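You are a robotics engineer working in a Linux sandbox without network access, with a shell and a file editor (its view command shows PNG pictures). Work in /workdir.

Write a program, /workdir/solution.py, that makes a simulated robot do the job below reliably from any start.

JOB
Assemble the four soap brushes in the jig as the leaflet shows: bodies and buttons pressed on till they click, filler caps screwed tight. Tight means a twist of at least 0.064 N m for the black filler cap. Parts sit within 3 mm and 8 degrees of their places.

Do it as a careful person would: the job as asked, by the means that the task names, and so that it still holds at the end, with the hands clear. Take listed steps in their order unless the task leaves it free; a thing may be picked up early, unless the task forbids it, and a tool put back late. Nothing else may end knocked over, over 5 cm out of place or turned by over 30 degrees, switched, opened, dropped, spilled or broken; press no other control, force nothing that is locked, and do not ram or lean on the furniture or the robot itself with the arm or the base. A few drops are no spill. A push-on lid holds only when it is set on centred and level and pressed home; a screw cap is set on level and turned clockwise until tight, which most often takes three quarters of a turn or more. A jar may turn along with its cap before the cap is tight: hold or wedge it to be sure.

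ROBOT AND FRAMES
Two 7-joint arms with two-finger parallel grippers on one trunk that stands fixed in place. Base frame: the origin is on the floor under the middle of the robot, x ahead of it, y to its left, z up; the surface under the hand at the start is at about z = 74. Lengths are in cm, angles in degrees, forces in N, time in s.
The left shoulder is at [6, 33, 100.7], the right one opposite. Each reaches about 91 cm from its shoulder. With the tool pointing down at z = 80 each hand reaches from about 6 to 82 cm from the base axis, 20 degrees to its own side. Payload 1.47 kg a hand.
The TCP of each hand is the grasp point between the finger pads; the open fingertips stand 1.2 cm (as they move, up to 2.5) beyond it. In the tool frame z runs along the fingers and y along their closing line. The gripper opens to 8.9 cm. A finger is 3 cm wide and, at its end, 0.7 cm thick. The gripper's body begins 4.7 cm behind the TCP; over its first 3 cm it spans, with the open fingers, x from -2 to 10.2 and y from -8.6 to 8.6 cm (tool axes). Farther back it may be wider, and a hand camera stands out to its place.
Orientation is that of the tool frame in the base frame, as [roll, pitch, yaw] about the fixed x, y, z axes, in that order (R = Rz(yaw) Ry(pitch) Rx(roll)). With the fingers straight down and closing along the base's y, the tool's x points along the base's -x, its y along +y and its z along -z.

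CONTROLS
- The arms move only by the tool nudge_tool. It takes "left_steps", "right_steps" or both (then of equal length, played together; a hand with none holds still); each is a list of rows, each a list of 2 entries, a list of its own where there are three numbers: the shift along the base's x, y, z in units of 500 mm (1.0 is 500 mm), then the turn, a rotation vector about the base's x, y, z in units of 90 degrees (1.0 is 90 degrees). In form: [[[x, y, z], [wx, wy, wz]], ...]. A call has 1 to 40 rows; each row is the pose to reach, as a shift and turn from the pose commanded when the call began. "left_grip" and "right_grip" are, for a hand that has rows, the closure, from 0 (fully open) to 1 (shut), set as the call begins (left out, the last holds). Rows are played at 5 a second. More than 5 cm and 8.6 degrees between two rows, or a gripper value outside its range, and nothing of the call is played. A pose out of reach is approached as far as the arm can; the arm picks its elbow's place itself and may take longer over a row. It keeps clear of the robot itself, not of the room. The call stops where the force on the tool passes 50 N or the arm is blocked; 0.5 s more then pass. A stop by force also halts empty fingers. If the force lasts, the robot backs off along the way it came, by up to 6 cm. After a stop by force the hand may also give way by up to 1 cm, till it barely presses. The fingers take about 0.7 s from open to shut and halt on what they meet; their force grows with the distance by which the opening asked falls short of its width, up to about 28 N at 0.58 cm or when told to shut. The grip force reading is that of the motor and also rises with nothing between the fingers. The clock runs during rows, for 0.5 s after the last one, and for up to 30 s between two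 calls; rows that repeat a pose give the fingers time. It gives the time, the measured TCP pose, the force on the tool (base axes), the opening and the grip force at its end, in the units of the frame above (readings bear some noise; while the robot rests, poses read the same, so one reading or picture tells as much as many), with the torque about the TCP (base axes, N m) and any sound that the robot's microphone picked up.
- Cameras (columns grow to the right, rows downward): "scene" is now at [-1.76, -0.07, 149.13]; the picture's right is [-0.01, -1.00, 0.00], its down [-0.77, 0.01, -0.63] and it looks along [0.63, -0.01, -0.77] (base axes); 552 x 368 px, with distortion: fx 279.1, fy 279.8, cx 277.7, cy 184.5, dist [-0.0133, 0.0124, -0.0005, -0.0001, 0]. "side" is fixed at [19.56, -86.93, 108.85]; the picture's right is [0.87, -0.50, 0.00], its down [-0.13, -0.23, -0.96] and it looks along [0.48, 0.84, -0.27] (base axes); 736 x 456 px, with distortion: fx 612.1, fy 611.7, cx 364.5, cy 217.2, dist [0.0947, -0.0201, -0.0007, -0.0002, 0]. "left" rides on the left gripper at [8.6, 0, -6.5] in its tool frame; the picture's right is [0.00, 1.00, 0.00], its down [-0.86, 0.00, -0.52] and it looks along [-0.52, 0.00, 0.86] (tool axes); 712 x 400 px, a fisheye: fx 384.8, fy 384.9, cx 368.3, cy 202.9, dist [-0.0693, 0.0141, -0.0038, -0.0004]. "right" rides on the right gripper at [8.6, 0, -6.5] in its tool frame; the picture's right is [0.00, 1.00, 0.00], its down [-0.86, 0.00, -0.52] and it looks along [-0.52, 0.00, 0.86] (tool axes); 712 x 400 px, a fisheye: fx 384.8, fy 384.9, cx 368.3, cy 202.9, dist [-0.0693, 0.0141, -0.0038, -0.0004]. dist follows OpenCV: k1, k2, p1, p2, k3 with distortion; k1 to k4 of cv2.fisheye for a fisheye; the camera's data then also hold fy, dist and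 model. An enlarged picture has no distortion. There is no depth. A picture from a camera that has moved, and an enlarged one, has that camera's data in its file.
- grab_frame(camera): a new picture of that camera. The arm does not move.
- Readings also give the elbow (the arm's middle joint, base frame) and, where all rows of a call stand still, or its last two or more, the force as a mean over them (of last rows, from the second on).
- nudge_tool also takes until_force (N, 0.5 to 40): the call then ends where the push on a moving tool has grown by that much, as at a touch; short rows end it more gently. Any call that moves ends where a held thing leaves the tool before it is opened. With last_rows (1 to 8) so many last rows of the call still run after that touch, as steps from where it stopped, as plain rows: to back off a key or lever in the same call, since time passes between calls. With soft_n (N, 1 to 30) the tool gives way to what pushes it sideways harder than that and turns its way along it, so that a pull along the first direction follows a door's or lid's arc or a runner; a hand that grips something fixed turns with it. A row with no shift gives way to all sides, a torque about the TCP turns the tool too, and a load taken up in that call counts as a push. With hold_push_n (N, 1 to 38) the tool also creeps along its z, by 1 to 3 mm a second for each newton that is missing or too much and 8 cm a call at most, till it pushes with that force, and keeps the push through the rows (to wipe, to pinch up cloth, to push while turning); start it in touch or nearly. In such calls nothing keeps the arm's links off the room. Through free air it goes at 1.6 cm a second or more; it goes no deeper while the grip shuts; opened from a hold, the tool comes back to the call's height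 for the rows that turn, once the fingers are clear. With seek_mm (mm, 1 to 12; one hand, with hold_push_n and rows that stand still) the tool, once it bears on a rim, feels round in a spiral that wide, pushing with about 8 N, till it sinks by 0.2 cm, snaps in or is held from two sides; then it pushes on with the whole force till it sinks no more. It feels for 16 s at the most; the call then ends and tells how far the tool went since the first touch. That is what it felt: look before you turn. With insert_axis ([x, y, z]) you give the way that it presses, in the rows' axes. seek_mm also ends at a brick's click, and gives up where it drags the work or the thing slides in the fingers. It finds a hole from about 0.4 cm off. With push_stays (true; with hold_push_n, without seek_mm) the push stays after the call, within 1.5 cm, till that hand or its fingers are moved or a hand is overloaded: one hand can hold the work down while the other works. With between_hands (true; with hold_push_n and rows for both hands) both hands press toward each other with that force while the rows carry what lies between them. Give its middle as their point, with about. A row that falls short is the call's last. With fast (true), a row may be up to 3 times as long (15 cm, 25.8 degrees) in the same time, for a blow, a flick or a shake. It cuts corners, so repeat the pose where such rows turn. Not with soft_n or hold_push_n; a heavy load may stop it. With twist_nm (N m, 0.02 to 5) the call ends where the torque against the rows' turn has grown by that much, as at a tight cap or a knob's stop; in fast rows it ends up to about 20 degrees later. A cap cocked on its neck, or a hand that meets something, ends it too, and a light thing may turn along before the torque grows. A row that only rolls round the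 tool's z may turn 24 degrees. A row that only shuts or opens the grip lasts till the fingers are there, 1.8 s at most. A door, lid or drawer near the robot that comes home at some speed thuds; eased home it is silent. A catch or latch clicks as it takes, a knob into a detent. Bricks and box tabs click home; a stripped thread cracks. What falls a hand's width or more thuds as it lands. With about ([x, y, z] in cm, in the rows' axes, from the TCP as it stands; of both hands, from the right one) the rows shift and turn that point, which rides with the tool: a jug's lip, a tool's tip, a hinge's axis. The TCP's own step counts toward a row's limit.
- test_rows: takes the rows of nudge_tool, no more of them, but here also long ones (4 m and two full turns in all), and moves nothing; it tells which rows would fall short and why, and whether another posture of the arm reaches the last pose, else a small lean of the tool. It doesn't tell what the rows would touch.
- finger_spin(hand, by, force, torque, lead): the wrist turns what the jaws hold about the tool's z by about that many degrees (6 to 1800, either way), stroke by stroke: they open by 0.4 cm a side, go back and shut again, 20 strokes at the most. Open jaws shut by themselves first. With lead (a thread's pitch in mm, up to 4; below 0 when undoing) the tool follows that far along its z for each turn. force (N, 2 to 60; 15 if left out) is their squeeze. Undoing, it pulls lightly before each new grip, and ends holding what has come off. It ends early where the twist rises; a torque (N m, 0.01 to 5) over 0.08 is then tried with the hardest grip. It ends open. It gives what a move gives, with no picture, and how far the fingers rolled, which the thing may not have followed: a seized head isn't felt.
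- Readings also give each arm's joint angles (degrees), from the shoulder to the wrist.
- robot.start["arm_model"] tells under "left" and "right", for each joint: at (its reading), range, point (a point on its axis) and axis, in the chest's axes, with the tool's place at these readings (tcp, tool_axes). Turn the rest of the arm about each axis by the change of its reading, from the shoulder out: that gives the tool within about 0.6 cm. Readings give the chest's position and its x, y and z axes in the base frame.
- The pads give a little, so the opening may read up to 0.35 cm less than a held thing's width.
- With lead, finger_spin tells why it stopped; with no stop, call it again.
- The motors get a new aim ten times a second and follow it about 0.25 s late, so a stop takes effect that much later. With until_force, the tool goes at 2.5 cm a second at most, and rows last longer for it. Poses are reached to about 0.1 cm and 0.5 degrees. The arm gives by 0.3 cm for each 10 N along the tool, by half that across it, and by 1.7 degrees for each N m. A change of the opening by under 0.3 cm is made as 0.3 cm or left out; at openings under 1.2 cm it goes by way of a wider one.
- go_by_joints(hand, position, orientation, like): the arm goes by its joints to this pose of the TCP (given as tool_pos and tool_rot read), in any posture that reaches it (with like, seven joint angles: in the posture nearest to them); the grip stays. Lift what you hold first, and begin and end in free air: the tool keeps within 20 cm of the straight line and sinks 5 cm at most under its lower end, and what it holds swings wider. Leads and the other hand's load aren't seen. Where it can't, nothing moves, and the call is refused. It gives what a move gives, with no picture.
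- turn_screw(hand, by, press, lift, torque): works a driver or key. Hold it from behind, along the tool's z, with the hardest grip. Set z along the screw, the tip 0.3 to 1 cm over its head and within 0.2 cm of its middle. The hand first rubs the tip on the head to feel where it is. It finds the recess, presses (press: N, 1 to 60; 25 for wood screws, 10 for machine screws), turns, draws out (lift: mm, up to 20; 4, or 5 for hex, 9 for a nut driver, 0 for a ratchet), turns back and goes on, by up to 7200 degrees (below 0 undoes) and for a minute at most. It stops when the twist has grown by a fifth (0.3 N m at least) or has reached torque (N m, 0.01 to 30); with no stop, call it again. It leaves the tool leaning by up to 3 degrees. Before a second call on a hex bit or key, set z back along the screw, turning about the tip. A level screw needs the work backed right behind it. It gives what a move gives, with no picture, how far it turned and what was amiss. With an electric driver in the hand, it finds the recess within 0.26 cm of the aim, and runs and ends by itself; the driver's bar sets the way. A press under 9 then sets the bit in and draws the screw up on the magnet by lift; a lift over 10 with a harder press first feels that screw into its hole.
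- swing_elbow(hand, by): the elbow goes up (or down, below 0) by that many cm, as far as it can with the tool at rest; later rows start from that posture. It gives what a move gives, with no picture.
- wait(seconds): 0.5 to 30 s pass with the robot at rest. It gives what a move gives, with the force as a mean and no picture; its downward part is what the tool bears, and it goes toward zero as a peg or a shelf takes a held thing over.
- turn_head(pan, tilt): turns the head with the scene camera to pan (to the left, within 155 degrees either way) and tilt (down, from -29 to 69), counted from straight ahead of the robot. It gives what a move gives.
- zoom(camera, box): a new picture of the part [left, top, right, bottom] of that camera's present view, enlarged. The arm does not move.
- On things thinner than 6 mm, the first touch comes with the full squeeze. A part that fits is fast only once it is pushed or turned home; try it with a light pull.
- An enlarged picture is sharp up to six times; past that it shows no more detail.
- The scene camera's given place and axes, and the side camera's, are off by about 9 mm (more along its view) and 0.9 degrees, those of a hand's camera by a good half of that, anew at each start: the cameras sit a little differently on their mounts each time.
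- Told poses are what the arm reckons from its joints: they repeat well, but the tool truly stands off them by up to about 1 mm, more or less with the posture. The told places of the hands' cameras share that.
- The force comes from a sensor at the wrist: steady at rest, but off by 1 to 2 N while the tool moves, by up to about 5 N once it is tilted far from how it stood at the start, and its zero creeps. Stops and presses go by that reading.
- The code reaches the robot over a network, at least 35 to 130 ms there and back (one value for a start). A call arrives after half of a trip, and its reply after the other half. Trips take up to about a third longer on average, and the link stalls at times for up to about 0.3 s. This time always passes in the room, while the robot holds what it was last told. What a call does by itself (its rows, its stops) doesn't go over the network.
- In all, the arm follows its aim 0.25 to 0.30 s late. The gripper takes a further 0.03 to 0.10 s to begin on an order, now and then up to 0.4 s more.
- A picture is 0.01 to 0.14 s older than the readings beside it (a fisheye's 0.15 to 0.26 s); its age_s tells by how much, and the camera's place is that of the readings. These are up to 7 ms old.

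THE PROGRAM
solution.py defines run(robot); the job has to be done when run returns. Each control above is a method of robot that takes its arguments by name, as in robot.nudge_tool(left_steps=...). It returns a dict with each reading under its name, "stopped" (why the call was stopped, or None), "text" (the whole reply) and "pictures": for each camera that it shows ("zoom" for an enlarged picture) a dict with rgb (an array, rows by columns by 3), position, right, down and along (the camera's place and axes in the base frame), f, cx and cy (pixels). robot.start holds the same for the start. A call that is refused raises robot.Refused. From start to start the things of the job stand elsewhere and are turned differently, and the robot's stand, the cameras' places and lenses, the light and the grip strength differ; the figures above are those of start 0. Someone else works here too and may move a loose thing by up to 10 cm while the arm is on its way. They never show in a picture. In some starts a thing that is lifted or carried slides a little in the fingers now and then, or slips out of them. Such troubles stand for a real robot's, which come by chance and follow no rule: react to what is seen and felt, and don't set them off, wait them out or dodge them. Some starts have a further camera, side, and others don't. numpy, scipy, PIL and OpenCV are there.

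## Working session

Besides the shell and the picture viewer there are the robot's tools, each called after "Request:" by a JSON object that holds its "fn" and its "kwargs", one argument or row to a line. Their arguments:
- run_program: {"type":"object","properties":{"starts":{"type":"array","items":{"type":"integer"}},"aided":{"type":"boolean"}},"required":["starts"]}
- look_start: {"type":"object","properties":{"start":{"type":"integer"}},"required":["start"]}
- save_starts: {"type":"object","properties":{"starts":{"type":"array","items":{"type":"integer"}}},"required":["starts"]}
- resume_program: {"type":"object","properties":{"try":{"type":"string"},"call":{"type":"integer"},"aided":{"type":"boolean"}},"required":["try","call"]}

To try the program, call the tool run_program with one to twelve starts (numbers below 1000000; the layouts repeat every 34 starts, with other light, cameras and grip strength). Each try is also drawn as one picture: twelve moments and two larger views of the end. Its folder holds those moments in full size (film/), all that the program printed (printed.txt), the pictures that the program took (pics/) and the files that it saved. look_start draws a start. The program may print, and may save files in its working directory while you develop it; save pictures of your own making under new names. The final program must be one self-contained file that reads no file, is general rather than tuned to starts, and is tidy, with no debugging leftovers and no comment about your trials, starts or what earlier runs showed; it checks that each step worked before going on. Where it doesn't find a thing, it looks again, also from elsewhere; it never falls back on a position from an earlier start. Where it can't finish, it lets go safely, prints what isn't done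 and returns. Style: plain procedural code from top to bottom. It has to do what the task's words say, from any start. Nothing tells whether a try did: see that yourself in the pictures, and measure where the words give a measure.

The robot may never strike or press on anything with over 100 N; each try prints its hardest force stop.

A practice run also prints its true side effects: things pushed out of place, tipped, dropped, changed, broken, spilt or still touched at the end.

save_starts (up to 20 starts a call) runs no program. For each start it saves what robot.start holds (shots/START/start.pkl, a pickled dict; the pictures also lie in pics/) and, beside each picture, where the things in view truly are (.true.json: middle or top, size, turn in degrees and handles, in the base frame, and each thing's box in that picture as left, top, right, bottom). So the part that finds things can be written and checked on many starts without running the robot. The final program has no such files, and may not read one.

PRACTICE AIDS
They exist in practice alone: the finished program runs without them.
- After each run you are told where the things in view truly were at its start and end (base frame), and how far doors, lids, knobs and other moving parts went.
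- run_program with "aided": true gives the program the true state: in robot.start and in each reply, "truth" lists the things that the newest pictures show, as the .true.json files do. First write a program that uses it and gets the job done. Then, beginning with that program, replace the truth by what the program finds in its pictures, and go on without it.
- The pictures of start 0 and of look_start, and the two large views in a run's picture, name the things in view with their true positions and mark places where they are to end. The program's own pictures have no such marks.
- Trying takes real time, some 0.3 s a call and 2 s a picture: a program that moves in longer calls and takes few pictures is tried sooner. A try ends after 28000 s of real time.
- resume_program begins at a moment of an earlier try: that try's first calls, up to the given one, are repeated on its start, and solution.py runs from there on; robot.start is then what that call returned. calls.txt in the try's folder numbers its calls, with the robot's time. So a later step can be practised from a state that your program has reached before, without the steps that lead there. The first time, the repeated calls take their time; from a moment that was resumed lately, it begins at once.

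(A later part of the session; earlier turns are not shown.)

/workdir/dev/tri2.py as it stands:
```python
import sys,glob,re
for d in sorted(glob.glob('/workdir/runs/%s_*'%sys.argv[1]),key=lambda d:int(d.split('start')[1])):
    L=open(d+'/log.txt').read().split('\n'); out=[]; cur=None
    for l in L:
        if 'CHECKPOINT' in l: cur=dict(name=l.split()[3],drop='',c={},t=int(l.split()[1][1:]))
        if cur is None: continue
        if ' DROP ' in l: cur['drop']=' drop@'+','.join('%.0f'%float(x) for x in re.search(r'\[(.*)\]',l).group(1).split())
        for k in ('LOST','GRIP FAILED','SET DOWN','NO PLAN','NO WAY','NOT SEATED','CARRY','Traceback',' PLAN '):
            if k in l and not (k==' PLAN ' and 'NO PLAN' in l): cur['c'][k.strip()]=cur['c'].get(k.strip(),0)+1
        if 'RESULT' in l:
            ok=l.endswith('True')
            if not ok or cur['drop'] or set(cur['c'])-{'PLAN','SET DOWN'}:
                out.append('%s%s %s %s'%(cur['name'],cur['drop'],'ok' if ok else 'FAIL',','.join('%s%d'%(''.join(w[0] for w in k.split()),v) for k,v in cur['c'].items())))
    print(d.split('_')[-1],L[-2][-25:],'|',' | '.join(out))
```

Request:
{"fn": "run_program", "kwargs": {
  "starts": [102,104,106,108,110,112,114,116,118,120,122,124],
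  "aided": false
}}

```text
start 102: the program ran to its end; ended at 1632 s after 1096 calls; force stops 0; side effects: none; picture: runs/024_start102/film.png
truly, at the start (base frame, cm): green bristle pad middle [73.7, -34.1, 76.2], turned -24.0 degrees; pump plunger middle [50.6, -16.7, 75.2], turned 159.0 degrees; blue bristle pad middle [78.1, -19.2, 76.2], turned 55.0 degrees; pump plunger middle [45.1, -34.1, 75.2], turned 147.0 degrees; pink bristle pad middle [77.1, -44.0, 75.8], turned -80.0 degrees; pump plunger middle [66.7, -21.4, 76.1], turned -47.0 degrees; yellow bristle pad middle [73.5, -25.8, 76.2], turned -90.0 degrees; pump plunger middle [51.1, -38.7, 75.2], turned 87.0 degrees; green brush body middle [56.3, 31.3, 76.3], turned 92.0 degrees; orange button middle [53.5, -21.0, 74.6], turned -102.0 degrees; black filler cap middle [58.0, -20.0, 75.6], turned -90.0 degrees; blue brush body middle [66.4, 18.7, 76.3], turned -90.0 degrees; orange button middle [63.7, -30.6, 75.5], turned -78.0 degrees; black filler cap middle [45.6, -24.2, 74.7], turned -16.0 degrees; pink brush body middle [66.4, 36.7, 76.3], turned -90.0 degrees; orange button middle [63.4, -22.3, 75.5], turned 5.0 degrees
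truly, at the end (base frame, cm): green bristle pad middle [61.3, 9.5, 77.4], turned -91.0 degrees; pump plunger middle [61.3, -3.6, 79.9], turned 175.0 degrees; blue bristle pad middle [61.3, 3.0, 77.4], turned 89.0 degrees; pump plunger middle [61.3, -10.2, 79.9], turned 161.0 degrees; pink bristle pad middle [61.3, -3.6, 77.4], turned -91.0 degrees; pump plunger middle [61.3, 2.9, 79.9], turned -30.0 degrees; yellow bristle pad middle [61.3, -10.2, 77.4], turned -91.0 degrees; pump plunger middle [61.4, 9.5, 79.9], turned 142.0 degrees; green brush body middle [66.6, 9.5, 79.6], turned -91.0 degrees; orange button middle [61.3, -10.2, 80.9], turned -97.0 degrees; black filler cap middle [72.5, 9.4, 81.0], turned -50.0 degrees; blue brush body middle [66.6, 2.9, 79.6], turned -91.0 degrees; orange button middle [61.3, 3.0, 80.9], turned -45.0 degrees; black filler cap middle [72.5, -3.8, 81.0], turned 40.0 degrees; pink brush body middle [66.6, -3.7, 79.6], turned -91.0 degrees; orange button middle [61.3, 9.5, 80.9], turned 40.0 degrees

start 104: the program ran to its end; ended at 1426 s after 988 calls; force stops 0; side effects: none; picture: runs/024_start104/film.png
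truly, at the start (base frame, cm): green bristle pad middle [75.7, -34.4, 76.2], turned 162.0 degrees; pump plunger middle [63.6, -33.8, 76.1], turned -139.0 degrees; blue bristle pad middle [82.2, 6.4, 75.3], turned -45.0 degrees; pump plunger middle [70.3, -17.7, 76.1], turned -66.0 degrees; pink bristle pad middle [79.9, -25.9, 75.8], turned -27.0 degrees; pump plunger middle [59.1, -17.2, 76.1], turned 147.0 degrees; yellow bristle pad middle [79.5, -43.3, 75.8], turned -179.0 degrees; pump plunger middle [58.3, -41.8, 76.1], turned 155.0 degrees; green brush body middle [66.3, 30.7, 76.3], turned -90.0 degrees; orange button middle [38.2, -26.9, 74.6], turned -180.0 degrees; black filler cap middle [44.5, -19.3, 74.7], turned 90.0 degrees; blue brush body middle [66.3, 18.7, 76.3], turned -90.0 degrees; orange button middle [52.6, -17.3, 74.6], turned -105.0 degrees; black filler cap middle [62.5, -21.8, 75.6], turned -60.0 degrees; pink brush body middle [59.0, 40.2, 76.3], turned 98.0 degrees; orange button middle [62.4, -27.2, 75.5], turned 91.0 degrees
truly, at the end (base frame, cm): green bristle pad middle [61.0, 9.5, 77.4], turned 89.0 degrees; pump plunger middle [61.3, 3.0, 79.9], turned -114.0 degrees; blue bristle pad middle [61.3, 3.0, 77.4], turned -91.0 degrees; pump plunger middle [61.3, -10.3, 79.9], turned -59.0 degrees; pink bristle pad middle [61.2, -3.7, 77.4], turned 88.0 degrees; pump plunger middle [61.3, -3.7, 79.9], turned 167.0 degrees; yellow bristle pad middle [61.3, -10.2, 77.4], turned -91.0 degrees; pump plunger middle [61.1, 9.6, 79.9], turned -163.0 degrees; green brush body middle [66.4, 9.5, 79.6], turned -91.0 degrees; orange button middle [61.2, -3.7, 80.9], turned -168.0 degrees; black filler cap middle [72.2, 9.4, 81.0],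 turned 177.0 degrees; blue brush body middle [66.6, 2.9, 79.6], turned -91.0 degrees; orange button middle [61.2, 3.0, 80.9], turned -79.0 degrees; black filler cap middle [72.4, -3.8, 81.0], turned 0.0 degrees; pink brush body middle [66.6, -3.7, 79.6], turned -91.0 degrees; orange button middle [61.3, -10.2, 80.9], turned -179.0 degrees

start 106: the program ran to its end; ended at 1363 s after 942 calls; force stops 0; side effects: none; picture: runs/024_start106/film.png
truly, at the start (base frame, cm): green bristle pad middle [68.5, -16.6, 76.2], turned -90.0 degrees; pump plunger middle [62.5, -5.0, 76.1], turned -90.0 degrees; blue bristle pad middle [77.3, 8.9, 75.3], turned 149.0 degrees; pump plunger middle [59.5, -4.2, 76.1], turned 133.0 degrees; pink bristle pad middle [67.8, -24.4, 76.2], turned 152.0 degrees; pump plunger middle [47.6, -0.9, 75.2], turned -71.0 degrees; yellow bristle pad middle [68.5, -10.8, 76.2], turned -90.0 degrees; pump plunger middle [63.9, -30.9, 75.2], turned 180.0 degrees; green brush body middle [61.4, 45.7, 76.3], turned -90.0 degrees; orange button middle [58.2, -11.5, 75.5], turned 139.0 degrees; black filler cap middle [53.0, -5.0, 75.6], turned -90.0 degrees; blue brush body middle [61.4, 33.7, 76.3], turned -90.0 degrees; orange button middle [48.8, -16.4, 75.1], turned 54.0 degrees; black filler cap middle [42.9, -11.9, 74.7], turned 179.0 degrees; pink brush body middle [61.4, 51.7, 76.3], turned -90.0 degrees; orange button middle [49.0, -7.8, 75.2], turned -76.0 degrees
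truly, at the end (base frame, cm): green bristle pad middle [56.2, 24.5, 77.4], turned -91.0 degrees; pump plunger middle [56.3, 17.9, 79.9], turned -78.0 degrees; blue bristle pad middle [56.3, 17.9, 77.4], turned 89.0 degrees; pump plunger middle [56.3, 24.5, 79.9], turned 147.0 degrees; pink bristle pad middle [56.1, 11.3, 77.4], turned 90.0 degrees; pump plunger middle [56.2, 11.3, 79.9], turned -70.0 degrees; yellow bristle pad middle [56.2, 4.7, 77.4], turned -90.0 degrees; pump plunger middle [56.2, 4.7, 79.9], turned -153.0 degrees; green brush body middle [61.5, 24.4, 79.6], turned -91.0 degrees; orange button middle [56.2, 24.5, 80.9], turned -171.0 degrees; black filler cap middle [67.4, 24.3, 81.0], turned -24.0 degrees; blue brush body middle [61.6, 17.8, 79.6], turned -91.0 degrees; orange button middle [56.2, 4.7, 80.9], turned 124.0 degrees; black filler cap middle [67.3, 11.1, 81.0], turned -105.0 degrees; pink brush body middle [61.4, 11.2, 79.6], turned -91.0 degrees; orange button middle [56.1, 11.3, 80.9], turned -46.0 degrees

start 108: the program ran to its end; ended at 1341 s after 938 calls; force stops 0; side effects: none; picture: runs/024_start108/film.png
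truly, at the start (base frame, cm): green bristle pad middle [71.1, -34.9, 76.2], turned -31.0 degrees; pump plunger middle [62.0, -29.4, 76.1], turned -39.0 degrees; blue bristle pad middle [77.5, -16.6, 75.3], turned 71.0 degrees; pump plunger middle [44.6, -14.7, 75.2], turned -176.0 degrees; pink bristle pad middle [73.6, -43.4, 75.9], turned 142.0 degrees; pump plunger middle [62.2, -22.9, 76.1], turned 9.0 degrees; yellow bristle pad middle [67.6, -28.1, 76.2], turned -2.0 degrees; pump plunger middle [65.5, -40.3, 76.1], turned -19.0 degrees; green brush body middle [61.3, 30.7, 76.3], turned -90.0 degrees; orange button middle [57.8, -20.0, 75.5], turned -90.0 degrees; black filler cap middle [47.5, -18.9, 74.7], turned -1.0 degrees; blue brush body middle [61.3, 18.7, 76.3], turned -90.0 degrees; orange button middle [40.8, -18.0, 74.6], turned -3.0 degrees; black filler cap middle [49.9, -26.4, 75.6], turned 169.0 degrees; pink brush body middle [61.3, 36.7, 76.3], turned -90.0 degrees; orange button middle [54.4, -25.8, 75.5], turned 53.0 degrees
truly, at the end (base frame, cm): green bristle pad middle [56.3, 9.6, 77.4], turned -90.0 degrees; pump plunger middle [56.3, 3.0, 79.9], turned -11.0 degrees; blue bristle pad middle [56.3, 3.0, 77.4], turned 89.0 degrees; pump plunger middle [56.1, -10.3, 79.9], turned -166.0 degrees; pink bristle pad middle [56.3, -3.6, 77.4], turned -91.0 degrees; pump plunger middle [56.3, 9.5, 79.9], turned 44.0 degrees; yellow bristle pad middle [56.0, -10.2, 77.4], turned -90.0 degrees; pump plunger middle [56.3, -3.7, 79.9], turned 16.0 degrees; green brush body middle [61.6, 9.5, 79.6], turned -91.0 degrees; orange button middle [56.3, 9.6, 80.9], turned -55.0 degrees; black filler cap middle [67.5, -3.9, 81.0], turned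 64.0 degrees; blue brush body middle [61.6, 2.9, 79.6], turned -91.0 degrees; orange button middle [56.0, -10.2, 80.9], turned 0.0 degrees; black filler cap middle [67.5, 2.8, 81.0], turned -125.0 degrees; pink brush body middle [61.6, -3.7, 79.6], turned -91.0 degrees; orange button middle [56.3, 3.0, 80.9], turned 81.0 degrees

start 110: the program ran to its end; ended at 1808 s after 1256 calls; force stops 0; side effects: none; picture: runs/024_start110/film.png
truly, at the start (base frame, cm): green bristle pad middle [63.5, -26.6, 76.2], turned -90.0 degrees; pump plunger middle [58.2, -11.4, 76.1], turned 143.0 degrees; blue bristle pad middle [72.3, -7.3, 75.3], turned -179.0 degrees; pump plunger middle [41.2, -29.3, 75.2], turned -114.0 degrees; pink bristle pad middle [69.7, -33.5, 75.9], turned 129.0 degrees; pump plunger middle [55.9, -18.2, 76.1], turned -14.0 degrees; yellow bristle pad middle [63.5, -20.8, 76.2], turned -90.0 degrees; pump plunger middle [41.3, -36.3, 75.2], turned 146.0 degrees; green brush body middle [54.9, 34.9, 76.3], turned -87.0 degrees; orange button middle [44.8, -17.0, 75.5], turned -152.0 degrees; black filler cap middle [28.1, -13.6, 74.7], turned -12.0 degrees; blue brush body middle [56.3, 23.7, 76.3], turned -90.0 degrees; orange button middle [37.5, -15.7, 74.6], turned 42.0 degrees; black filler cap middle [41.1, -12.6, 74.7], turned -126.0 degrees; pink brush body middle [56.3, 41.7, 76.3], turned -90.0 degrees; orange button middle [36.8, -22.2, 74.6], turned -170.0 degrees
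truly, at the end (base frame, cm): green bristle pad middle [51.2, 14.5, 77.4], turned -91.0 degrees; pump plunger middle [51.3, 14.4, 79.9], turned -173.0 degrees; blue bristle pad middle [51.0, 7.9, 77.4], turned -91.0 degrees; pump plunger middle [51.3, -5.3, 79.9], turned -87.0 degrees; pink bristle pad middle [51.1, 1.3, 77.4], turned 88.0 degrees; pump plunger middle [51.0, 8.0, 79.9], turned 10.0 degrees; yellow bristle pad middle [51.2, -5.3, 77.4], turned -91.0 degrees; pump plunger middle [51.0, 1.3, 79.9], turned 174.0 degrees; green brush body middle [56.6, 14.4, 79.6], turned -91.0 degrees; orange button middle [51.2, 14.5, 80.9], turned -126.0 degrees; black filler cap middle [62.3, 1.1, 81.0], turned 29.0 degrees; blue brush body middle [56.3, 7.8, 79.6], turned -91.0 degrees; orange button middle [51.0, 7.9, 80.9], turned 60.0 degrees; black filler cap middle [62.4, -5.5, 81.0], turned 92.0 degrees; pink brush body middle [56.4, 1.2, 79.6], turned -91.0 degrees; orange button middle [51.1, 1.3, 80.9], turned 146.0 degrees

start 112: the program ran to its end; ended at 1387 s after 979 calls; force stops 0; side effects: none; picture: runs/024_start112/film.png
truly, at the start (base frame, cm): green bristle pad middle [75.3, -24.7, 75.7], turned -12.0 degrees; pump plunger middle [63.1, -24.7, 76.1], turned 98.0 degrees; blue bristle pad middle [77.8, 2.2, 75.3], turned 98.0 degrees; pump plunger middle [59.4, -14.1, 76.1], turned 55.0 degrees; pink bristle pad middle [71.2, -31.7, 76.2], turned 44.0 degrees; pump plunger middle [42.0, -6.0, 75.2], turned 17.0 degrees; yellow bristle pad middle [68.3, -20.4, 76.2], turned -6.0 degrees; pump plunger middle [58.3, -33.7, 75.2], turned 56.0 degrees; green brush body middle [61.3, 40.7, 76.3], turned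 -90.0 degrees; orange button middle [37.8, -20.7, 74.6], turned 154.0 degrees; black filler cap middle [43.7, -14.8, 74.7], turned -27.0 degrees; blue brush body middle [61.3, 28.7, 76.3], turned -90.0 degrees; orange button middle [47.8, -7.6, 74.6], turned -85.0 degrees; black filler cap middle [55.9, -11.3, 75.6], turned -162.0 degrees; pink brush body middle [61.3, 46.7, 76.3], turned -90.0 degrees; orange button middle [55.2, -19.6, 75.5], turned -6.0 degrees
truly, at the end (base frame, cm): green bristle pad middle [56.2, 19.6, 77.4], turned 89.0 degrees; pump plunger middle [56.3, 13.0, 79.9], turned 137.0 degrees; blue bristle pad middle [56.2, 13.0, 77.4], turned 90.0 degrees; pump plunger middle [56.3, 19.5, 79.9], turned 75.0 degrees; pink bristle pad middle [56.2, 6.3, 77.4], turned 89.0 degrees; pump plunger middle [56.2, 6.4, 79.9], turned 24.0 degrees; yellow bristle pad middle [56.0, -0.2, 77.4], turned -91.0 degrees; pump plunger middle [56.1, -0.2, 79.9], turned 82.0 degrees; green brush body middle [61.6, 19.5, 79.6], turned -91.0 degrees; orange button middle [56.0, -0.2, 80.9], turned 162.0 degrees; black filler cap middle [67.4, 6.2, 81.0], turned 43.0 degrees; blue brush body middle [61.6, 12.9, 79.6], turned -91.0 degrees; orange button middle [56.2, 19.6, 80.9], turned -101.0 degrees; black filler cap middle [67.4, 19.4, 81.0], turned -92.0 degrees; pink brush body middle [61.5, 6.3, 79.6], turned -91.0 degrees; orange button middle [56.2, 13.0, 80.9], turned 31.0 degrees

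start 114: the program ran to its end; ended at 1599 s after 1090 calls; force stops 0; side effects: none; picture: runs/024_start114/film.png
truly, at the start (base frame, cm): green bristle pad middle [84.6, -28.6, 75.8], turned 34.0 degrees; pump plunger middle [64.5, -20.0, 76.1], turned -148.0 degrees; blue bristle pad middle [86.8, -2.3, 75.3], turned 63.0 degrees; pump plunger middle [69.5, -6.1, 76.1], turned -35.0 degrees; pink bristle pad middle [76.8, -25.9, 76.2], turned 95.0 degrees; pump plunger middle [72.9, -13.9, 76.1], turned 47.0 degrees; yellow bristle pad middle [83.1, -20.0, 76.2], turned -25.0 degrees; pump plunger middle [55.8, -31.7, 75.2], turned -34.0 degrees; green brush body middle [71.3, 45.7, 76.3], turned -90.0 degrees; orange button middle [44.5, -13.9, 74.6], turned 33.0 degrees; black filler cap middle [61.6, -9.4, 75.6], turned 138.0 degrees; blue brush body middle [71.3, 33.7, 76.3], turned -90.0 degrees; orange button middle [68.2, -15.6, 75.5], turned -139.0 degrees; black filler cap middle [49.7, -3.2, 74.7], turned -20.0 degrees; pink brush body middle [71.3, 51.7, 76.3], turned -90.0 degrees; orange button middle [58.4, -15.2, 74.6], turned -73.0 degrees
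truly, at the end (base frame, cm): green bristle pad middle [66.3, 24.5, 77.4], turned 89.0 degrees; pump plunger middle [66.3, 17.8, 79.9], turned -115.0 degrees; blue bristle pad middle [66.3, 17.9, 77.4], turned 89.0 degrees; pump plunger middle [66.3, 24.4, 79.9], turned -20.0 degrees; pink bristle pad middle [66.2, 11.3, 77.4], turned 89.0 degrees; pump plunger middle [66.1, 4.8, 79.9], turned 67.0 degrees; yellow bristle pad middle [66.1, 4.7, 77.4], turned 89.0 degrees; pump plunger middle [66.2, 11.3, 79.9], turned -5.0 degrees; green brush body middle [71.6, 24.4, 79.6], turned -91.0 degrees; orange button middle [66.3, 24.5, 80.9], turned 65.0 degrees; black filler cap middle [77.5, 24.3, 81.0], turned -144.0 degrees; blue brush body middle [71.6, 17.8, 79.6], turned -91.0 degrees; orange button middle [66.2, 11.3, 80.9], turned -124.0 degrees; black filler cap middle [77.4, 17.7, 81.0], turned 42.0 degrees; pink brush body middle [71.6, 11.2, 79.6], turned -91.0 degrees; orange button middle [66.2, 17.9, 80.9], turned -91.0 degrees

start 116: the program ran to its end; ended at 1401 s after 999 calls; force stops 0; side effects: none; picture: runs/024_start116/film.png
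truly, at the start (base frame, cm): green bristle pad middle [75.3, -33.6, 75.7], turned 7.0 degrees; pump plunger middle [63.2, -23.8, 76.1], turned -119.0 degrees; blue bristle pad middle [78.1, -9.4, 75.3], turned -146.0 degrees; pump plunger middle [48.7, -35.8, 75.2], turned -75.0 degrees; pink bristle pad middle [74.2, -40.8, 76.0], turned 79.0 degrees; pump plunger middle [43.9, -34.2, 75.2], turned 161.0 degrees; yellow bristle pad middle [68.5, -25.8, 76.2], turned -90.0 degrees; pump plunger middle [39.5, -39.4, 75.2], turned 34.0 degrees; green brush body middle [61.3, 30.7, 76.3], turned -90.0 degrees; orange button middle [57.8, -20.0, 75.5], turned -90.0 degrees; black filler cap middle [50.8, -31.1, 75.6], turned -50.0 degrees; blue brush body middle [61.3, 18.7, 76.3], turned -90.0 degrees; orange button middle [53.8, -23.9, 75.5], turned 175.0 degrees; black filler cap middle [41.8, -17.3, 74.7], turned -18.0 degrees; pink brush body middle [61.3, 36.7, 76.3], turned -90.0 degrees; orange button middle [53.4, -19.1, 75.5], turned 154.0 degrees
truly, at the end (base frame, cm): green bristle pad middle [56.1, 9.6, 77.4], turned 89.0 degrees; pump plunger middle [56.2, 9.6, 79.9], turned -82.0 degrees; blue bristle pad middle [56.1, 2.9, 77.4], turned -92.0 degrees; pump plunger middle [56.1, 2.9, 79.9], turned -10.0 degrees; pink bristle pad middle [56.2, -3.7, 77.4], turned 88.0 degrees; pump plunger middle [56.3, -3.7, 79.9], turned -170.0 degrees; yellow bristle pad middle [56.2, -10.3, 77.4], turned -92.0 degrees; pump plunger middle [56.3, -10.3, 79.8], turned 75.0 degrees; green brush body middle [61.5, 9.5, 79.6], turned -91.0 degrees; orange button middle [56.1, 2.9, 80.9], turned -81.0 degrees; black filler cap middle [67.3, 2.7, 81.0], turned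 23.0 degrees; blue brush body middle [61.4, 2.8, 79.6], turned -91.0 degrees; orange button middle [56.2, -10.3, 80.9], turned -172.0 degrees; black filler cap middle [67.3, 9.3, 81.0], turned 67.0 degrees; pink brush body middle [61.6, -3.8, 79.6], turned -91.0 degrees; orange button middle [56.2, -3.7, 80.9], turned 134.0 degrees

start 118: the program ran to its end; ended at 1523 s after 1016 calls; force stops 0; side effects: none; picture: runs/024_start118/film.png
truly, at the start (base frame, cm): green bristle pad middle [71.2, -47.1, 76.2], turned -122.0 degrees; pump plunger middle [67.6, -27.3, 76.1], turned -87.0 degrees; blue bristle pad middle [82.6, -7.0, 75.3], turned 40.0 degrees; pump plunger middle [67.1, -38.1, 76.1], turned -168.0 degrees; pink bristle pad middle [79.3, -46.7, 75.9], turned 85.0 degrees; pump plunger middle [47.3, -38.4, 75.2], turned 60.0 degrees; yellow bristle pad middle [73.5, -30.8, 76.2], turned -90.0 degrees; pump plunger middle [57.3, -47.2, 76.1], turned -112.0 degrees; green brush body middle [66.3, 25.7, 76.3], turned -90.0 degrees; orange button middle [57.3, -27.1, 75.5], turned -10.0 degrees; black filler cap middle [43.5, -26.6, 74.7], turned -177.0 degrees; blue brush body middle [66.3, 13.7, 76.3], turned -90.0 degrees; orange button middle [58.3, -23.0, 75.5], turned -149.0 degrees; black filler cap middle [53.3, -23.4, 74.7], turned -180.0 degrees; pink brush body middle [60.6, 32.8, 76.3], turned -73.0 degrees; orange button middle [56.4, -36.8, 75.5], turned 89.0 degrees
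truly, at the end (base frame, cm): green bristle pad middle [61.3, 4.5, 77.4], turned -91.0 degrees; pump plunger middle [61.2, -8.7, 79.9], turned -68.0 degrees; blue bristle pad middle [61.3, -2.1, 77.4], turned 89.0 degrees; pump plunger middle [61.3, 4.6, 79.9], turned -135.0 degrees; pink bristle pad middle [61.1, -8.6, 77.4], turned 89.0 degrees; pump plunger middle [61.4, -15.2, 79.9], turned 85.0 degrees; yellow bristle pad middle [61.3, -15.3, 77.4], turned -91.0 degrees; pump plunger middle [61.4, -2.1, 79.9], turned -62.0 degrees; green brush body middle [66.6, 4.4, 79.6], turned -91.0 degrees; orange button middle [61.1, -8.6, 80.9], turned -25.0 degrees; black filler cap middle [72.3, -8.8, 81.0], turned -133.0 degrees; blue brush body middle [66.6, -2.1, 79.6], turned -91.0 degrees; orange button middle [61.3, -15.3, 80.9], turned 172.0 degrees; black filler cap middle [72.5, -15.5, 81.0], turned -127.0 degrees; pink brush body middle [66.5, -8.7, 79.6], turned -91.0 degrees; orange button middle [61.3, 4.5, 80.9], turned 127.0 degrees

start 120: the program ran to its end; ended at 1488 s after 1025 calls; force stops 0; side effects: none; picture: runs/024_start120/film.png
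truly, at the start (base frame, cm): green bristle pad middle [72.1, -17.5, 76.2], turned 12.0 degrees; pump plunger middle [64.1, -14.3, 76.1], turned 89.0 degrees; blue bristle pad middle [68.5, -5.0, 76.2], turned -90.0 degrees; pump plunger middle [48.6, -19.8, 74.6], turned -91.0 degrees; pink bristle pad middle [70.7, -26.0, 76.2], turned -112.0 degrees; pump plunger middle [61.1, -18.1, 76.1], turned -102.0 degrees; yellow bristle pad middle [68.5, -10.8, 76.2], turned -90.0 degrees; pump plunger middle [52.2, -32.2, 75.2], turned 109.0 degrees; green brush body middle [61.3, 45.7, 76.3], turned -90.0 degrees; orange button middle [49.1, -4.3, 75.2], turned -2.0 degrees; black filler cap middle [41.7, -3.8, 74.7], turned 10.0 degrees; blue brush body middle [61.3, 33.7, 76.3], turned -90.0 degrees; orange button middle [58.7, -6.9, 75.5], turned -14.0 degrees; black filler cap middle [53.0, -10.8, 75.6], turned -90.0 degrees; pink brush body middle [62.0, 52.2, 76.3], turned -102.0 degrees; orange button middle [49.0, -11.5, 75.2], turned 107.0 degrees
truly, at the end (base frame, cm): green bristle pad middle [56.3, 24.5, 77.4], turned 90.0 degrees; pump plunger middle [56.3, 24.5, 79.9], turned 111.0 degrees; blue bristle pad middle [56.2, 17.9, 77.4], turned -91.0 degrees; pump plunger middle [56.3, 4.7, 79.9], turned -4.0 degrees; pink bristle pad middle [56.3, 11.3, 77.4], turned -91.0 degrees; pump plunger middle [56.3, 17.8, 79.9], turned -83.0 degrees; yellow bristle pad middle [56.3, 4.7, 77.4], turned -91.0 degrees; pump plunger middle [56.3, 11.3, 79.9], turned 159.0 degrees; green brush body middle [61.6, 24.4, 79.6], turned -91.0 degrees; orange button middle [56.2, 17.9, 80.9], turned -20.0 degrees; black filler cap middle [67.4, 17.7, 81.0], turned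 92.0 degrees; blue brush body middle [61.6, 17.8, 79.6], turned -91.0 degrees; orange button middle [56.3, 24.5, 80.9], turned 13.0 degrees; black filler cap middle [67.5, 24.3, 81.0], turned -16.0 degrees; pink brush body middle [61.6, 11.2, 79.6], turned -91.0 degrees; orange button middle [56.3, 4.7, 80.9], turned -161.0 degrees

start 122: the program ran to its end; ended at 1435 s after 1017 calls; force stops 0; side effects: none; picture: runs/024_start122/film.png
truly, at the start (base frame, cm): green bristle pad middle [70.2, -28.5, 75.8], turned 23.0 degrees; pump plunger middle [58.7, -21.7, 76.1], turned 44.0 degrees; blue bristle pad middle [67.8, -19.4, 76.2], turned -169.0 degrees; pump plunger middle [39.8, -35.4, 75.2], turned 116.0 degrees; pink bristle pad middle [66.0, -40.7, 76.2], turned -41.0 degrees; pump plunger middle [44.8, -34.4, 76.1], turned 140.0 degrees; yellow bristle pad middle [63.5, -25.8, 76.2], turned -90.0 degrees; pump plunger middle [60.5, -44.3, 75.2], turned -52.0 degrees; green brush body middle [56.4, 30.7, 76.3], turned -90.0 degrees; orange button middle [44.0, -21.8, 75.2], turned 35.0 degrees; black filler cap middle [49.8, -17.6, 75.6], turned -105.0 degrees; blue brush body middle [56.4, 18.7, 76.3], turned -90.0 degrees; orange button middle [47.6, -30.3, 75.5], turned 70.0 degrees; black filler cap middle [43.8, -26.1, 75.1], turned -5.0 degrees; pink brush body middle [56.4, 36.7, 76.3], turned -90.0 degrees; orange button middle [52.8, -31.6, 75.5], turned -90.0 degrees
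truly, at the end (base frame, cm): green bristle pad middle [51.0, 9.6, 77.4], turned 89.0 degrees; pump plunger middle [51.1, 9.6, 79.9], turned 70.0 degrees; blue bristle pad middle [51.2, 3.0, 77.4], turned -90.0 degrees; pump plunger middle [51.0, -10.2, 79.9], turned 151.0 degrees; pink bristle pad middle [51.3, -3.6, 77.4], turned -91.0 degrees; pump plunger middle [51.3, -3.6, 79.9], turned 175.0 degrees; yellow bristle pad middle [51.0, -10.2, 77.4], turned -91.0 degrees; pump plunger middle [51.2, 3.0, 79.9], turned -2.0 degrees; green brush body middle [56.4, 9.5, 79.6], turned -91.0 degrees; orange button middle [51.2, -3.6, 80.9], turned 26.0 degrees; black filler cap middle [62.2, 9.4, 81.0], turned -101.0 degrees; blue brush body middle [56.5, 2.9, 79.6], turned -91.0 degrees; orange button middle [51.2, 3.0, 80.9], turned 104.0 degrees; black filler cap middle [62.2, -10.3, 81.0], turned 68.0 degrees; pink brush body middle [56.6, -3.7, 79.6], turned -91.0 degrees; orange button middle [51.0, 9.6, 80.9], turned -43.0 degrees

start 124: the program ran to its end; ended at 1431 s after 1033 calls; force stops 0; side effects: none; picture: runs/024_start124/film.png
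truly, at the start (base frame, cm): green bristle pad middle [69.7, -30.6, 76.2], turned -7.0 degrees; pump plunger middle [54.8, -40.3, 76.1], turned 161.0 degrees; blue bristle pad middle [76.7, -8.5, 75.3], turned -111.0 degrees; pump plunger middle [63.3, -22.4, 76.1], turned 125.0 degrees; pink bristle pad middle [73.0, -40.3, 76.2], turned -96.0 degrees; pump plunger middle [40.4, -21.4, 75.2], turned -143.0 degrees; yellow bristle pad middle [66.6, -48.5, 75.9], turned -7.0 degrees; pump plunger middle [49.9, -52.1, 75.2], turned 41.0 degrees; green brush body middle [61.3, 25.7, 76.3], turned -90.0 degrees; orange button middle [40.3, -34.1, 74.6], turned 27.0 degrees; black filler cap middle [33.9, -22.5, 74.7], turned 86.0 degrees; blue brush body middle [61.3, 13.7, 76.3], turned -90.0 degrees; orange button middle [58.2, -27.8, 75.5], turned 134.0 degrees; black filler cap middle [55.3, -22.6, 75.6], turned 134.0 degrees; pink brush body middle [61.3, 31.7, 76.3], turned -90.0 degrees; orange button middle [57.8, -36.6, 75.5], turned -90.0 degrees
truly, at the end (base frame, cm): green bristle pad middle [56.2, 4.6, 77.4], turned -91.0 degrees; pump plunger middle [56.2, 4.6, 79.9], turned -161.0 degrees; blue bristle pad middle [56.2, -2.0, 77.4], turned -91.0 degrees; pump plunger middle [56.2, -8.6, 79.9], turned 136.0 degrees; pink bristle pad middle [56.1, -8.6, 77.4], turned -91.0 degrees; pump plunger middle [56.3, -15.3, 79.9], turned -153.0 degrees; yellow bristle pad middle [56.2, -15.2, 77.4], turned 89.0 degrees; pump plunger middle [56.3, -2.0, 79.9], turned 96.0 degrees; green brush body middle [61.5, 4.5, 79.6], turned -91.0 degrees; orange button middle [56.2, -15.2, 80.9], turned 38.0 degrees; black filler cap middle [67.3, -8.8, 81.0],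 turned 126.0 degrees; blue brush body middle [61.6, -2.1, 79.6], turned -91.0 degrees; orange button middle [56.2, -2.0, 80.9], turned 167.0 degrees; black filler cap middle [67.3, 4.4, 81.0], turned 154.0 degrees; pink brush body middle [61.5, -8.7, 79.6], turned -91.0 degrees; orange button middle [56.1, 4.6, 80.9], turned -59.0 degrees
```

```bash
cd /workdir; python dev/tri2.py 024; for d in runs/024_*; do echo -n "$d: printed=[$(cat $d/printed.txt | head -3)] ok=$(grep -c 'RESULT.*True' $d/log.txt) bad=$(grep -c 'RESULT.*False' $d/log.txt) snaps=$(grep -c 'heard: snap' $d/log.txt) other=[$(grep HEARD $d/log.txt | grep -v 'heard: snap' | cut -c1-70 | tr '\n' ';')] caps: "; grep screwed $d/log.txt | awk '{printf "%.0f/%s ", $4, $6}'; echo; done
```

```text
start102 96 END real 3641 pics 146 | 
start104 88 END real 3309 pics 130 | 
start106 42 END real 3123 pics 126 | 
start108 38 END real 3117 pics 126 | 
start110 56 END real 4001 pics 163 | body0 ok P2,C1,L1 | cap3 ok P4,SD3,C1,L1
start112 79 END real 3242 pics 126 | 
start114 90 END real 3590 pics 133 | 
start116 99 END real 3242 pics 126 | 
start118 16 END real 3448 pics 139 | pad2 ok P2,C1,L1
start120 25 END real 3333 pics 134 | 
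start122 17 END real 3365 pics 137 | 
start124 33 END real 3342 pics 131 | body1 ok P2,C1,L1
runs/024_start102: printed=[] ok=20 bad=0 snaps=8 other=[] caps: 723/0.220 722/0.310 722/0.245 722/0.172 
runs/024_start104: printed=[] ok=20 bad=0 snaps=8 other=[] caps: 723/0.254 724/0.219 725/0.314 724/0.307 
runs/024_start106: printed=[] ok=20 bad=0 snaps=8 other=[] caps: 723/0.170 724/0.189 724/0.180 721/0.180 
runs/024_start108: printed=[] ok=20 bad=0 snaps=8 other=[] caps: 723/0.261 722/0.191 723/0.288 722/0.227 
runs/024_start110: printed=[] ok=20 bad=0 snaps=9 other=[1056.8 #783       HEARD heard: pop;] caps: 725/0.221 721/0.320 722/0.221 722/0.220 
runs/024_start112: printed=[] ok=20 bad=0 snaps=8 other=[] caps: 722/0.250 720/0.260 722/0.280 723/0.252 
runs/024_start114: printed=[] ok=20 bad=0 snaps=8 other=[] caps: 724/0.295 724/0.172 721/0.161 721/0.220 
runs/024_start116: printed=[] ok=20 bad=0 snaps=8 other=[] caps: 722/0.250 723/0.205 723/0.199 722/0.217 
runs/024_start118: printed=[] ok=20 bad=0 snaps=8 other=[] caps: 718/0.182 724/0.240 723/0.231 723/0.293 
runs/024_start120: printed=[] ok=20 bad=0 snaps=8 other=[] caps: 724/0.280 722/0.239 722/0.270 722/0.247 
runs/024_start122: printed=[] ok=20 bad=0 snaps=8 other=[] caps: 721/0.241 723/0.258 723/0.282 722/0.159 
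runs/024_start124: printed=[] ok=20 bad=0 snaps=8 other=[] caps: 723/0.191 723/0.240 722/0.279 722/0.259 
```

View /workdir/runs/024_start110/film.png

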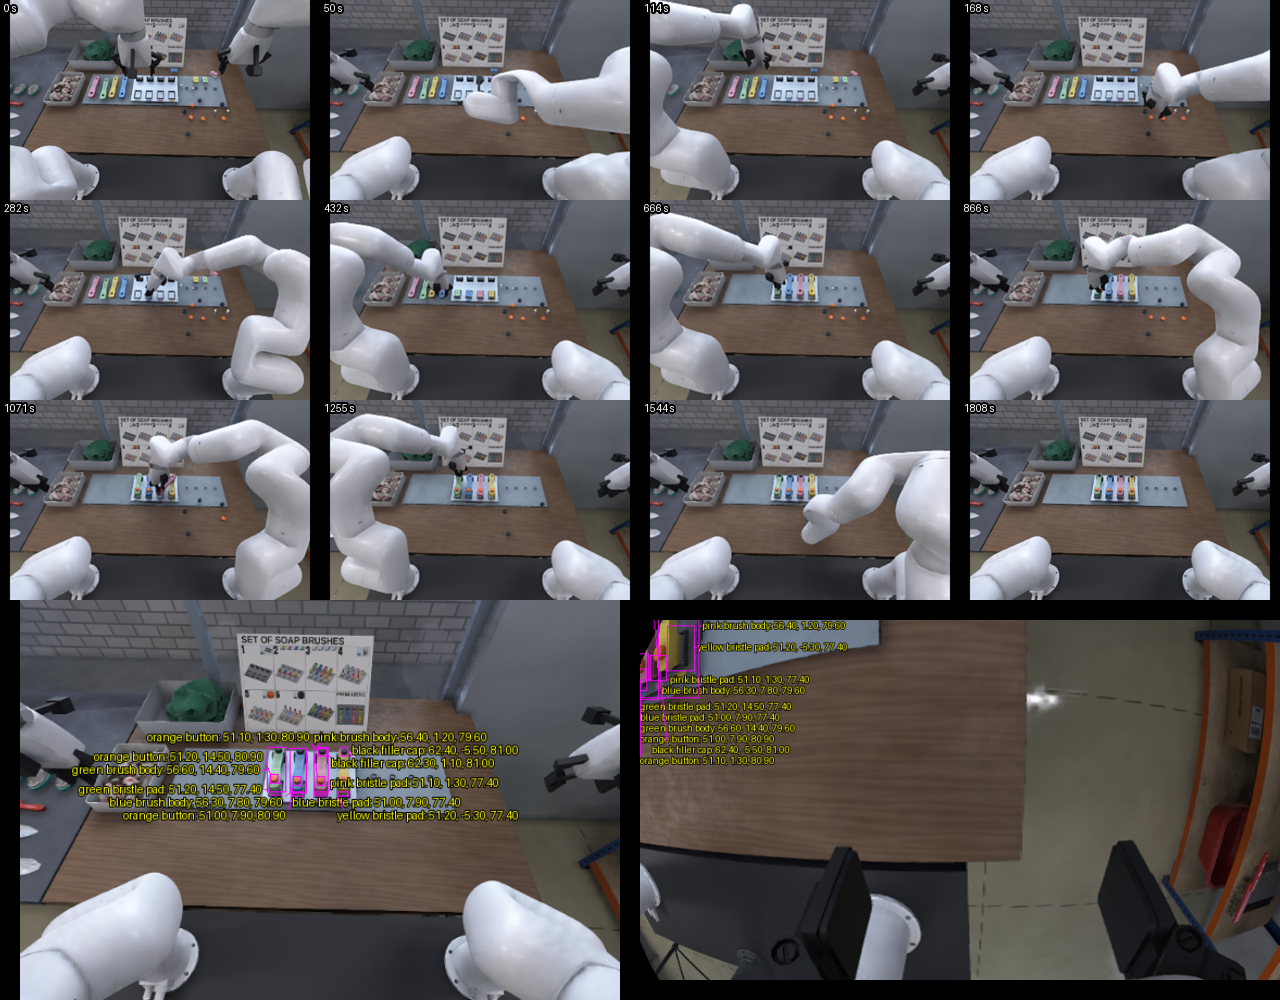

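```bash
cd /workdir; awk '{split($2,a,"#"); if (a[2]>=765 && a[2]<=815) print}' runs/024_start110/log.txt | grep -vE "mount|dump|stage" | cut -c8-190 | head -75; grep -c "heard: pop" runs/0[12]*/log.txt | grep -v ":0"
```

```text
#765      push [50.8   1.38 84.2 ] [-1.58 -0.33  3.51] room 1.63 False
#766      push [50.82  1.37 84.19] [-1.28 -0.33  3.31] room 1.62 False
#767      push [50.83  1.37 84.17] [-0.57 -0.43  3.52] room 1.60 False
#767 peck button (0, 0) height 1.30 gave way [0.04 0.1 ] 4.50
#770 in hand [47.33 -0.82 83.07] tilt 2.3 dir -148 yaw 29.8 moved [ 0.01 -0.01 -0.03] share 0.82 
#770 support [50.71  1.24 78.66] tilt 0.0 dir 174 yaw -0.0 moved [-0.09 -0.01  0.  ] share 0.28 
#772   above 
#772      push [50.88  1.39 84.35] [ 0. -0. -0.] room 1.75 False
#773      push [50.9   1.41 84.3 ] [-1.09 -0.22  1.6 ] room 1.70 False
#774      push [50.9   1.42 84.26] [-0.57 -0.22  2.31] room 1.66 False
#775      push [50.91  1.46 84.17] [-0.97 -0.32  3.11] room 1.57 False
#775 peck button (0, 0) height 1.27 gave way [0.04 0.13] 4.50
#778   above 
#778      push [51.    1.41 84.28] [-0.  0.  0.] room 1.68 False
#779      push [51.01  1.45 84.19] [-1.18 -0.22  2.51] room 1.59 False
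#780      push [51.02  1.45 84.15] [-0.16 -0.12  2.52] room 1.55 False
#781      push [51.04  1.46 84.14] [-0.56 -0.42  4.22] room 1.54 False
#781 peck button (0.16, 0) height 1.24 gave way [0.03 0.05] 4.50
#783       HEARD heard: pop
#784   above 
#784      push [50.8   1.25 84.16] [-0.  0. -0.] room 1.56 False
#785      push [50.82  1.28 84.13] [-0.8  -1.01  3.3 ] room 1.53 False
#786      push [50.83  1.29 84.13] [-1.49 -0.5   4.7 ] room 1.53 False
#787      push [50.84  1.29 84.13] [-1.49 -0.5   4.6 ] room 1.53 False
#788      push [50.82  1.28 84.13] [-0.49 -0.6   4.3 ] room 1.53 False
#788 peck button (-0.16, 0) height 1.23 gave way [0.09 0.03] 4.50
#791   above 
#791      push [50.8   1.4  84.12] [ 0.  0. -0.] room 1.52 False
#792      push [50.81  1.43 84.12] [-0.49  0.21  1.3 ] room 1.52 False
#793      push [50.84  1.47 84.1 ] [-1.58 -0.3   4.4 ] room 1.50 False
#794      push [50.86  1.5  84.1 ] [-0.97  0.32  4.21] room 1.50 False
#794 peck button (0, 0.14) height 1.20 gave way [0.06 0.05] 4.50
#797   above 
#797      push [50.86  1.38 84.15] [ 0. -0. -0.] room 1.55 False
#798      push [50.89  1.35 84.12] [-0.59 -0.6   3.2 ] room 1.52 False
#798 peck button (0, -0.14) height 1.22 gave way [-0.05  0.15] 4.50
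#801 in hand [47.33 -0.86 82.92] tilt 2.0 dir -150 yaw 30.1 moved [ 0.01 -0.   -0.04] share 0.86 
#801 support [50.6   0.73 78.66] tilt 0.0 dir -124 yaw -0.0 moved [-0.2  -0.51  0.  ] share 0.39 
#803   above 
#803      push [50.97  1.3  83.99] [-0. -0. -0.] room 1.36 False
#804      push [50.95  1.28 83.8 ] [ 0.2 -0.8  0.9] room 1.17 False
#805      push [50.97  1.36 83.8 ] [ 0.2 -0.1  3. ] room 1.17 False
#805 peck button (0, 0) height 0.87 gave way [ 0.03 -0.01] 4.50
#808   above 
#808      push [51.06  1.41 84.05] [-0.  0.  0.] room 1.42 False
#809      push [51.05  1.38 83.86] [ 0.4 -0.2 -0. ] room 1.23 False
#810      push [51.07  1.42 83.83] [-0.3 -0.5  2.8] room 1.20 False
#811      push [51.1   1.45 83.85] [-0.4 -0.8  3.2] room 1.22 False
#811 peck button (0.16, 0) height 0.92 gave way [ 0.02 -0.  ] 4.50
#814   above 
#814      push [50.86  1.29 84.11] [-0.  0. -0.] room 1.48 False
#815      push [50.77  1.29 83.92] [0.5 0.3 0.2] room 1.29 False
runs/024_start110/log.txt:1
```

```bash
cd /workdir; awk '{split($2,a,"#"); if (a[2]>=745 && a[2]<=767) print}' runs/024_start110/log.txt | grep -vE "mount|stage" | cut -c8-190 | head -40; echo ...; awk '{split($2,a,"#"); if (a[2]>=815 && a[2]<=900) print}' runs/024_start110/log.txt | grep -vE "mount|stage| push | above" | cut -c8-190 | head -60; grep -n "HEARD" runs/024_start110/log.txt; ls runs/024_start110/pics | awk -F_ '$1>=750 && $1<=900' | grep png | tr '\n' ' '
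```

```text
#745      push [50.84  1.21 83.99] [-1.9  -3.2  28.42] room 0.52 False
#746      push [50.85  1.2  83.99] [-2.1  -2.6  29.72] room 0.52 False
#747      push [50.86  1.2  83.98] [-2.5  -3.   31.22] room 0.51 False
#747 pressed right 32 [-2.5  -3.   31.22] height 0.01 False 
#747      push [50.86  1.2  83.98] [-2.5  -3.   31.22] room 0.51 False
#748      push [50.87  1.18 83.97] [-2.5  -2.8  35.12] room 0.50 False
#749      push [50.88  1.19 83.96] [-4.   -3.8  38.42] room 0.49 False
#750      push [50.9   1.2  83.96] [-3.8  -4.5  41.02] room 0.49 False
#750 pressed right 42 [-3.8  -4.5  41.02] height -0.01 False 
#753 seated? [50.78  1.22 80.28] tilt 1.4 dir -150 yaw 29.9 off [-0.    0.07 -0.01] share 0.94 
#753       dump d047_seated
#753 PLAN button 2 right cost 1.56 True [50.77  1.22 80.93] tool 1.42 point [0.   0.   0.65] in tool [0.   0.   2.11]
#755 hover button right [50.85  1.16 80.28] tilt 1.4 dir -150 yaw 29.9 moved [ 0.06 -0.06  0.  ] share 0.89 
#757 down False [-0.01 -0.   -0.04] [-0.2 -0.3  0.2]
#758 shut 2.24 28.4 [ 0.6 -0.3  0.4]
#761 in hand [47.33 -0.76 83.23] tilt 0.1 dir 131 yaw 30.2 moved [-0.01 -0.02  0.06] share 0.87 
#761 support [50.69  1.25 78.66] tilt 0.0 dir -131 yaw -0.0 moved [-0.1  0.   0. ] share 0.27 
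#761       dump d048_seat
#763   above 
#763      push [50.83  1.36 84.34] [-0.  0.  0.] room 1.77 False
#764      push [50.78  1.33 84.26] [-0.19 -0.11  1.01] room 1.69 False
#765      push [50.8   1.38 84.2 ] [-1.58 -0.33  3.51] room 1.63 False
#766      push [50.82  1.37 84.19] [-1.28 -0.33  3.31] room 1.62 False
#767      push [50.83  1.37 84.17] [-0.57 -0.43  3.52] room 1.60 False
#767 peck button (0, 0) height 1.30 gave way [0.04 0.1 ] 4.50
...
#817 peck button (-0.16, 0) height 0.89 gave way [0.06 0.07] 4.50
#823 peck button (0, 0.14) height 0.86 gave way [ 0.04 -0.  ] 4.50
#829 peck button (0, -0.14) height 0.88 gave way [-0.01  0.05] 4.50
#836 peck button (0.32, 0) height 0.92 gave way [ 0.05 -0.03] 4.50
#846 peck button (-0.32, 0) height 0.16 gave way [0.09 0.03] 4.50
#852       HEARD heard: snap
#856 seated? [50.81  0.89 80.14] tilt 0.5 dir -117 yaw 30.0 off [ 0.2  -0.23 -0.07] share 0.91 
#856       dump d051_seated
#856 RESULT button 2 True
#856 CHECKPOINT button3 call 856 real 2680 pics 128
#856 PLAN button 3 right cost 2.58 True [ 37.08 -33.36  74.61] tool 5.00 point [0.   0.   0.65] in tool [-0.    0.    2.23]
#858 hover button right [ 36.87 -33.52  73.97] tilt 0.0 dir -108 yaw -26.1 moved [-0.21 -0.16  0.  ] share 0.87 
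#860 down False [ 0.05 -0.03  0.  ] [-0.1 -0.6  0.2]
#861 shut 2.19 27.5 [-0.1 -0.4  0.3]
#864 in hand [47.35 -7.33 83.25] tilt 0.9 dir -156 yaw 29.8 moved [ 0.   -0.03  0.05] share 0.80 
#864 support [51.09 -5.79 78.66] tilt 0.0 dir 15 yaw -0.0 moved [ 0.29 -0.44  0.  ] share 0.79 
#864       dump d052_seat
#876 peck button (0, 0) height 0.15 gave way [-0.03  0.1 ] 4.50
#879       HEARD heard: snap
#883 seated? [51.04 -5.65 80.26] tilt 0.7 dir -151 yaw 29.9 off [-0.03  0.04  0.03] share 0.93 
#883       dump d053_seated
#883 RESULT button 3 True
#885       swing right [ 33.96 -47.85 103.01] [-30.8 -39.6  -0.5 143.    5.2  68.2 -32.7]
#886       dump d054_survey
#887       dump d055_survey
#887 survey [('pad', 0), ('body', 0), ('plunger', 0), ('button', 0), ('cap', 8)]
#887 CHECKPOINT cap0 call 887 real 2749 pics 133
#887 PLAN cap 0 left cost 4.17 True [ 48.31 -21.64  75.56] tool 5.00 point [0.  0.  0.7] in tool [0.   0.   2.11]
#888       swing left [60.04 24.84 94.  ] [  7.8  15.9   0.8 101.3  -0.2  62.8   8.9]
#890 hover cap left [ 48.37 -21.68  74.86] tilt 0.0 dir 75 yaw -61.7 moved [ 0.06 -0.03  0.  ] share 0.81 
#892 down False [ 0.   -0.05 -0.  ] [-0.    0.21  0.2 ]
#893 shut 2.16 27.7 [0.2  0.11 0.5 ]
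#896 in hand [58.75 12.43 83.25] tilt 0.3 dir 8 yaw 29.9 moved [-0.01 -0.02  0.01] share 0.72 
#896 support [51.29 14.46 78.27] tilt 0.0 dir -111 yaw -0.2 moved [ 0.3   0.06 -0.  ] share 0.88 
#896       dump d056_seat
287: 466.9 #290       HEARD heard: snap
320: 505.8 #321       HEARD heard: snap
385: 587.1 #382       HEARD heard: snap
427: 633.3 #421       HEARD heard: snap
661: 894.5 #637       HEARD heard: snap
712: 947.0 #683       HEARD heard: snap
744: 981.5 #711       HEARD heard: snap
828:1056.8 #783       HEARD heard: pop
902:1120.6 #852       HEARD heard: snap
934:1154.1 #879       HEARD heard: snap
765_zoom.png 784_zoom.png 806_zoom.png 808_zoom.png 814_zoom.png 823_zoom.png 855_zoom.png 
```

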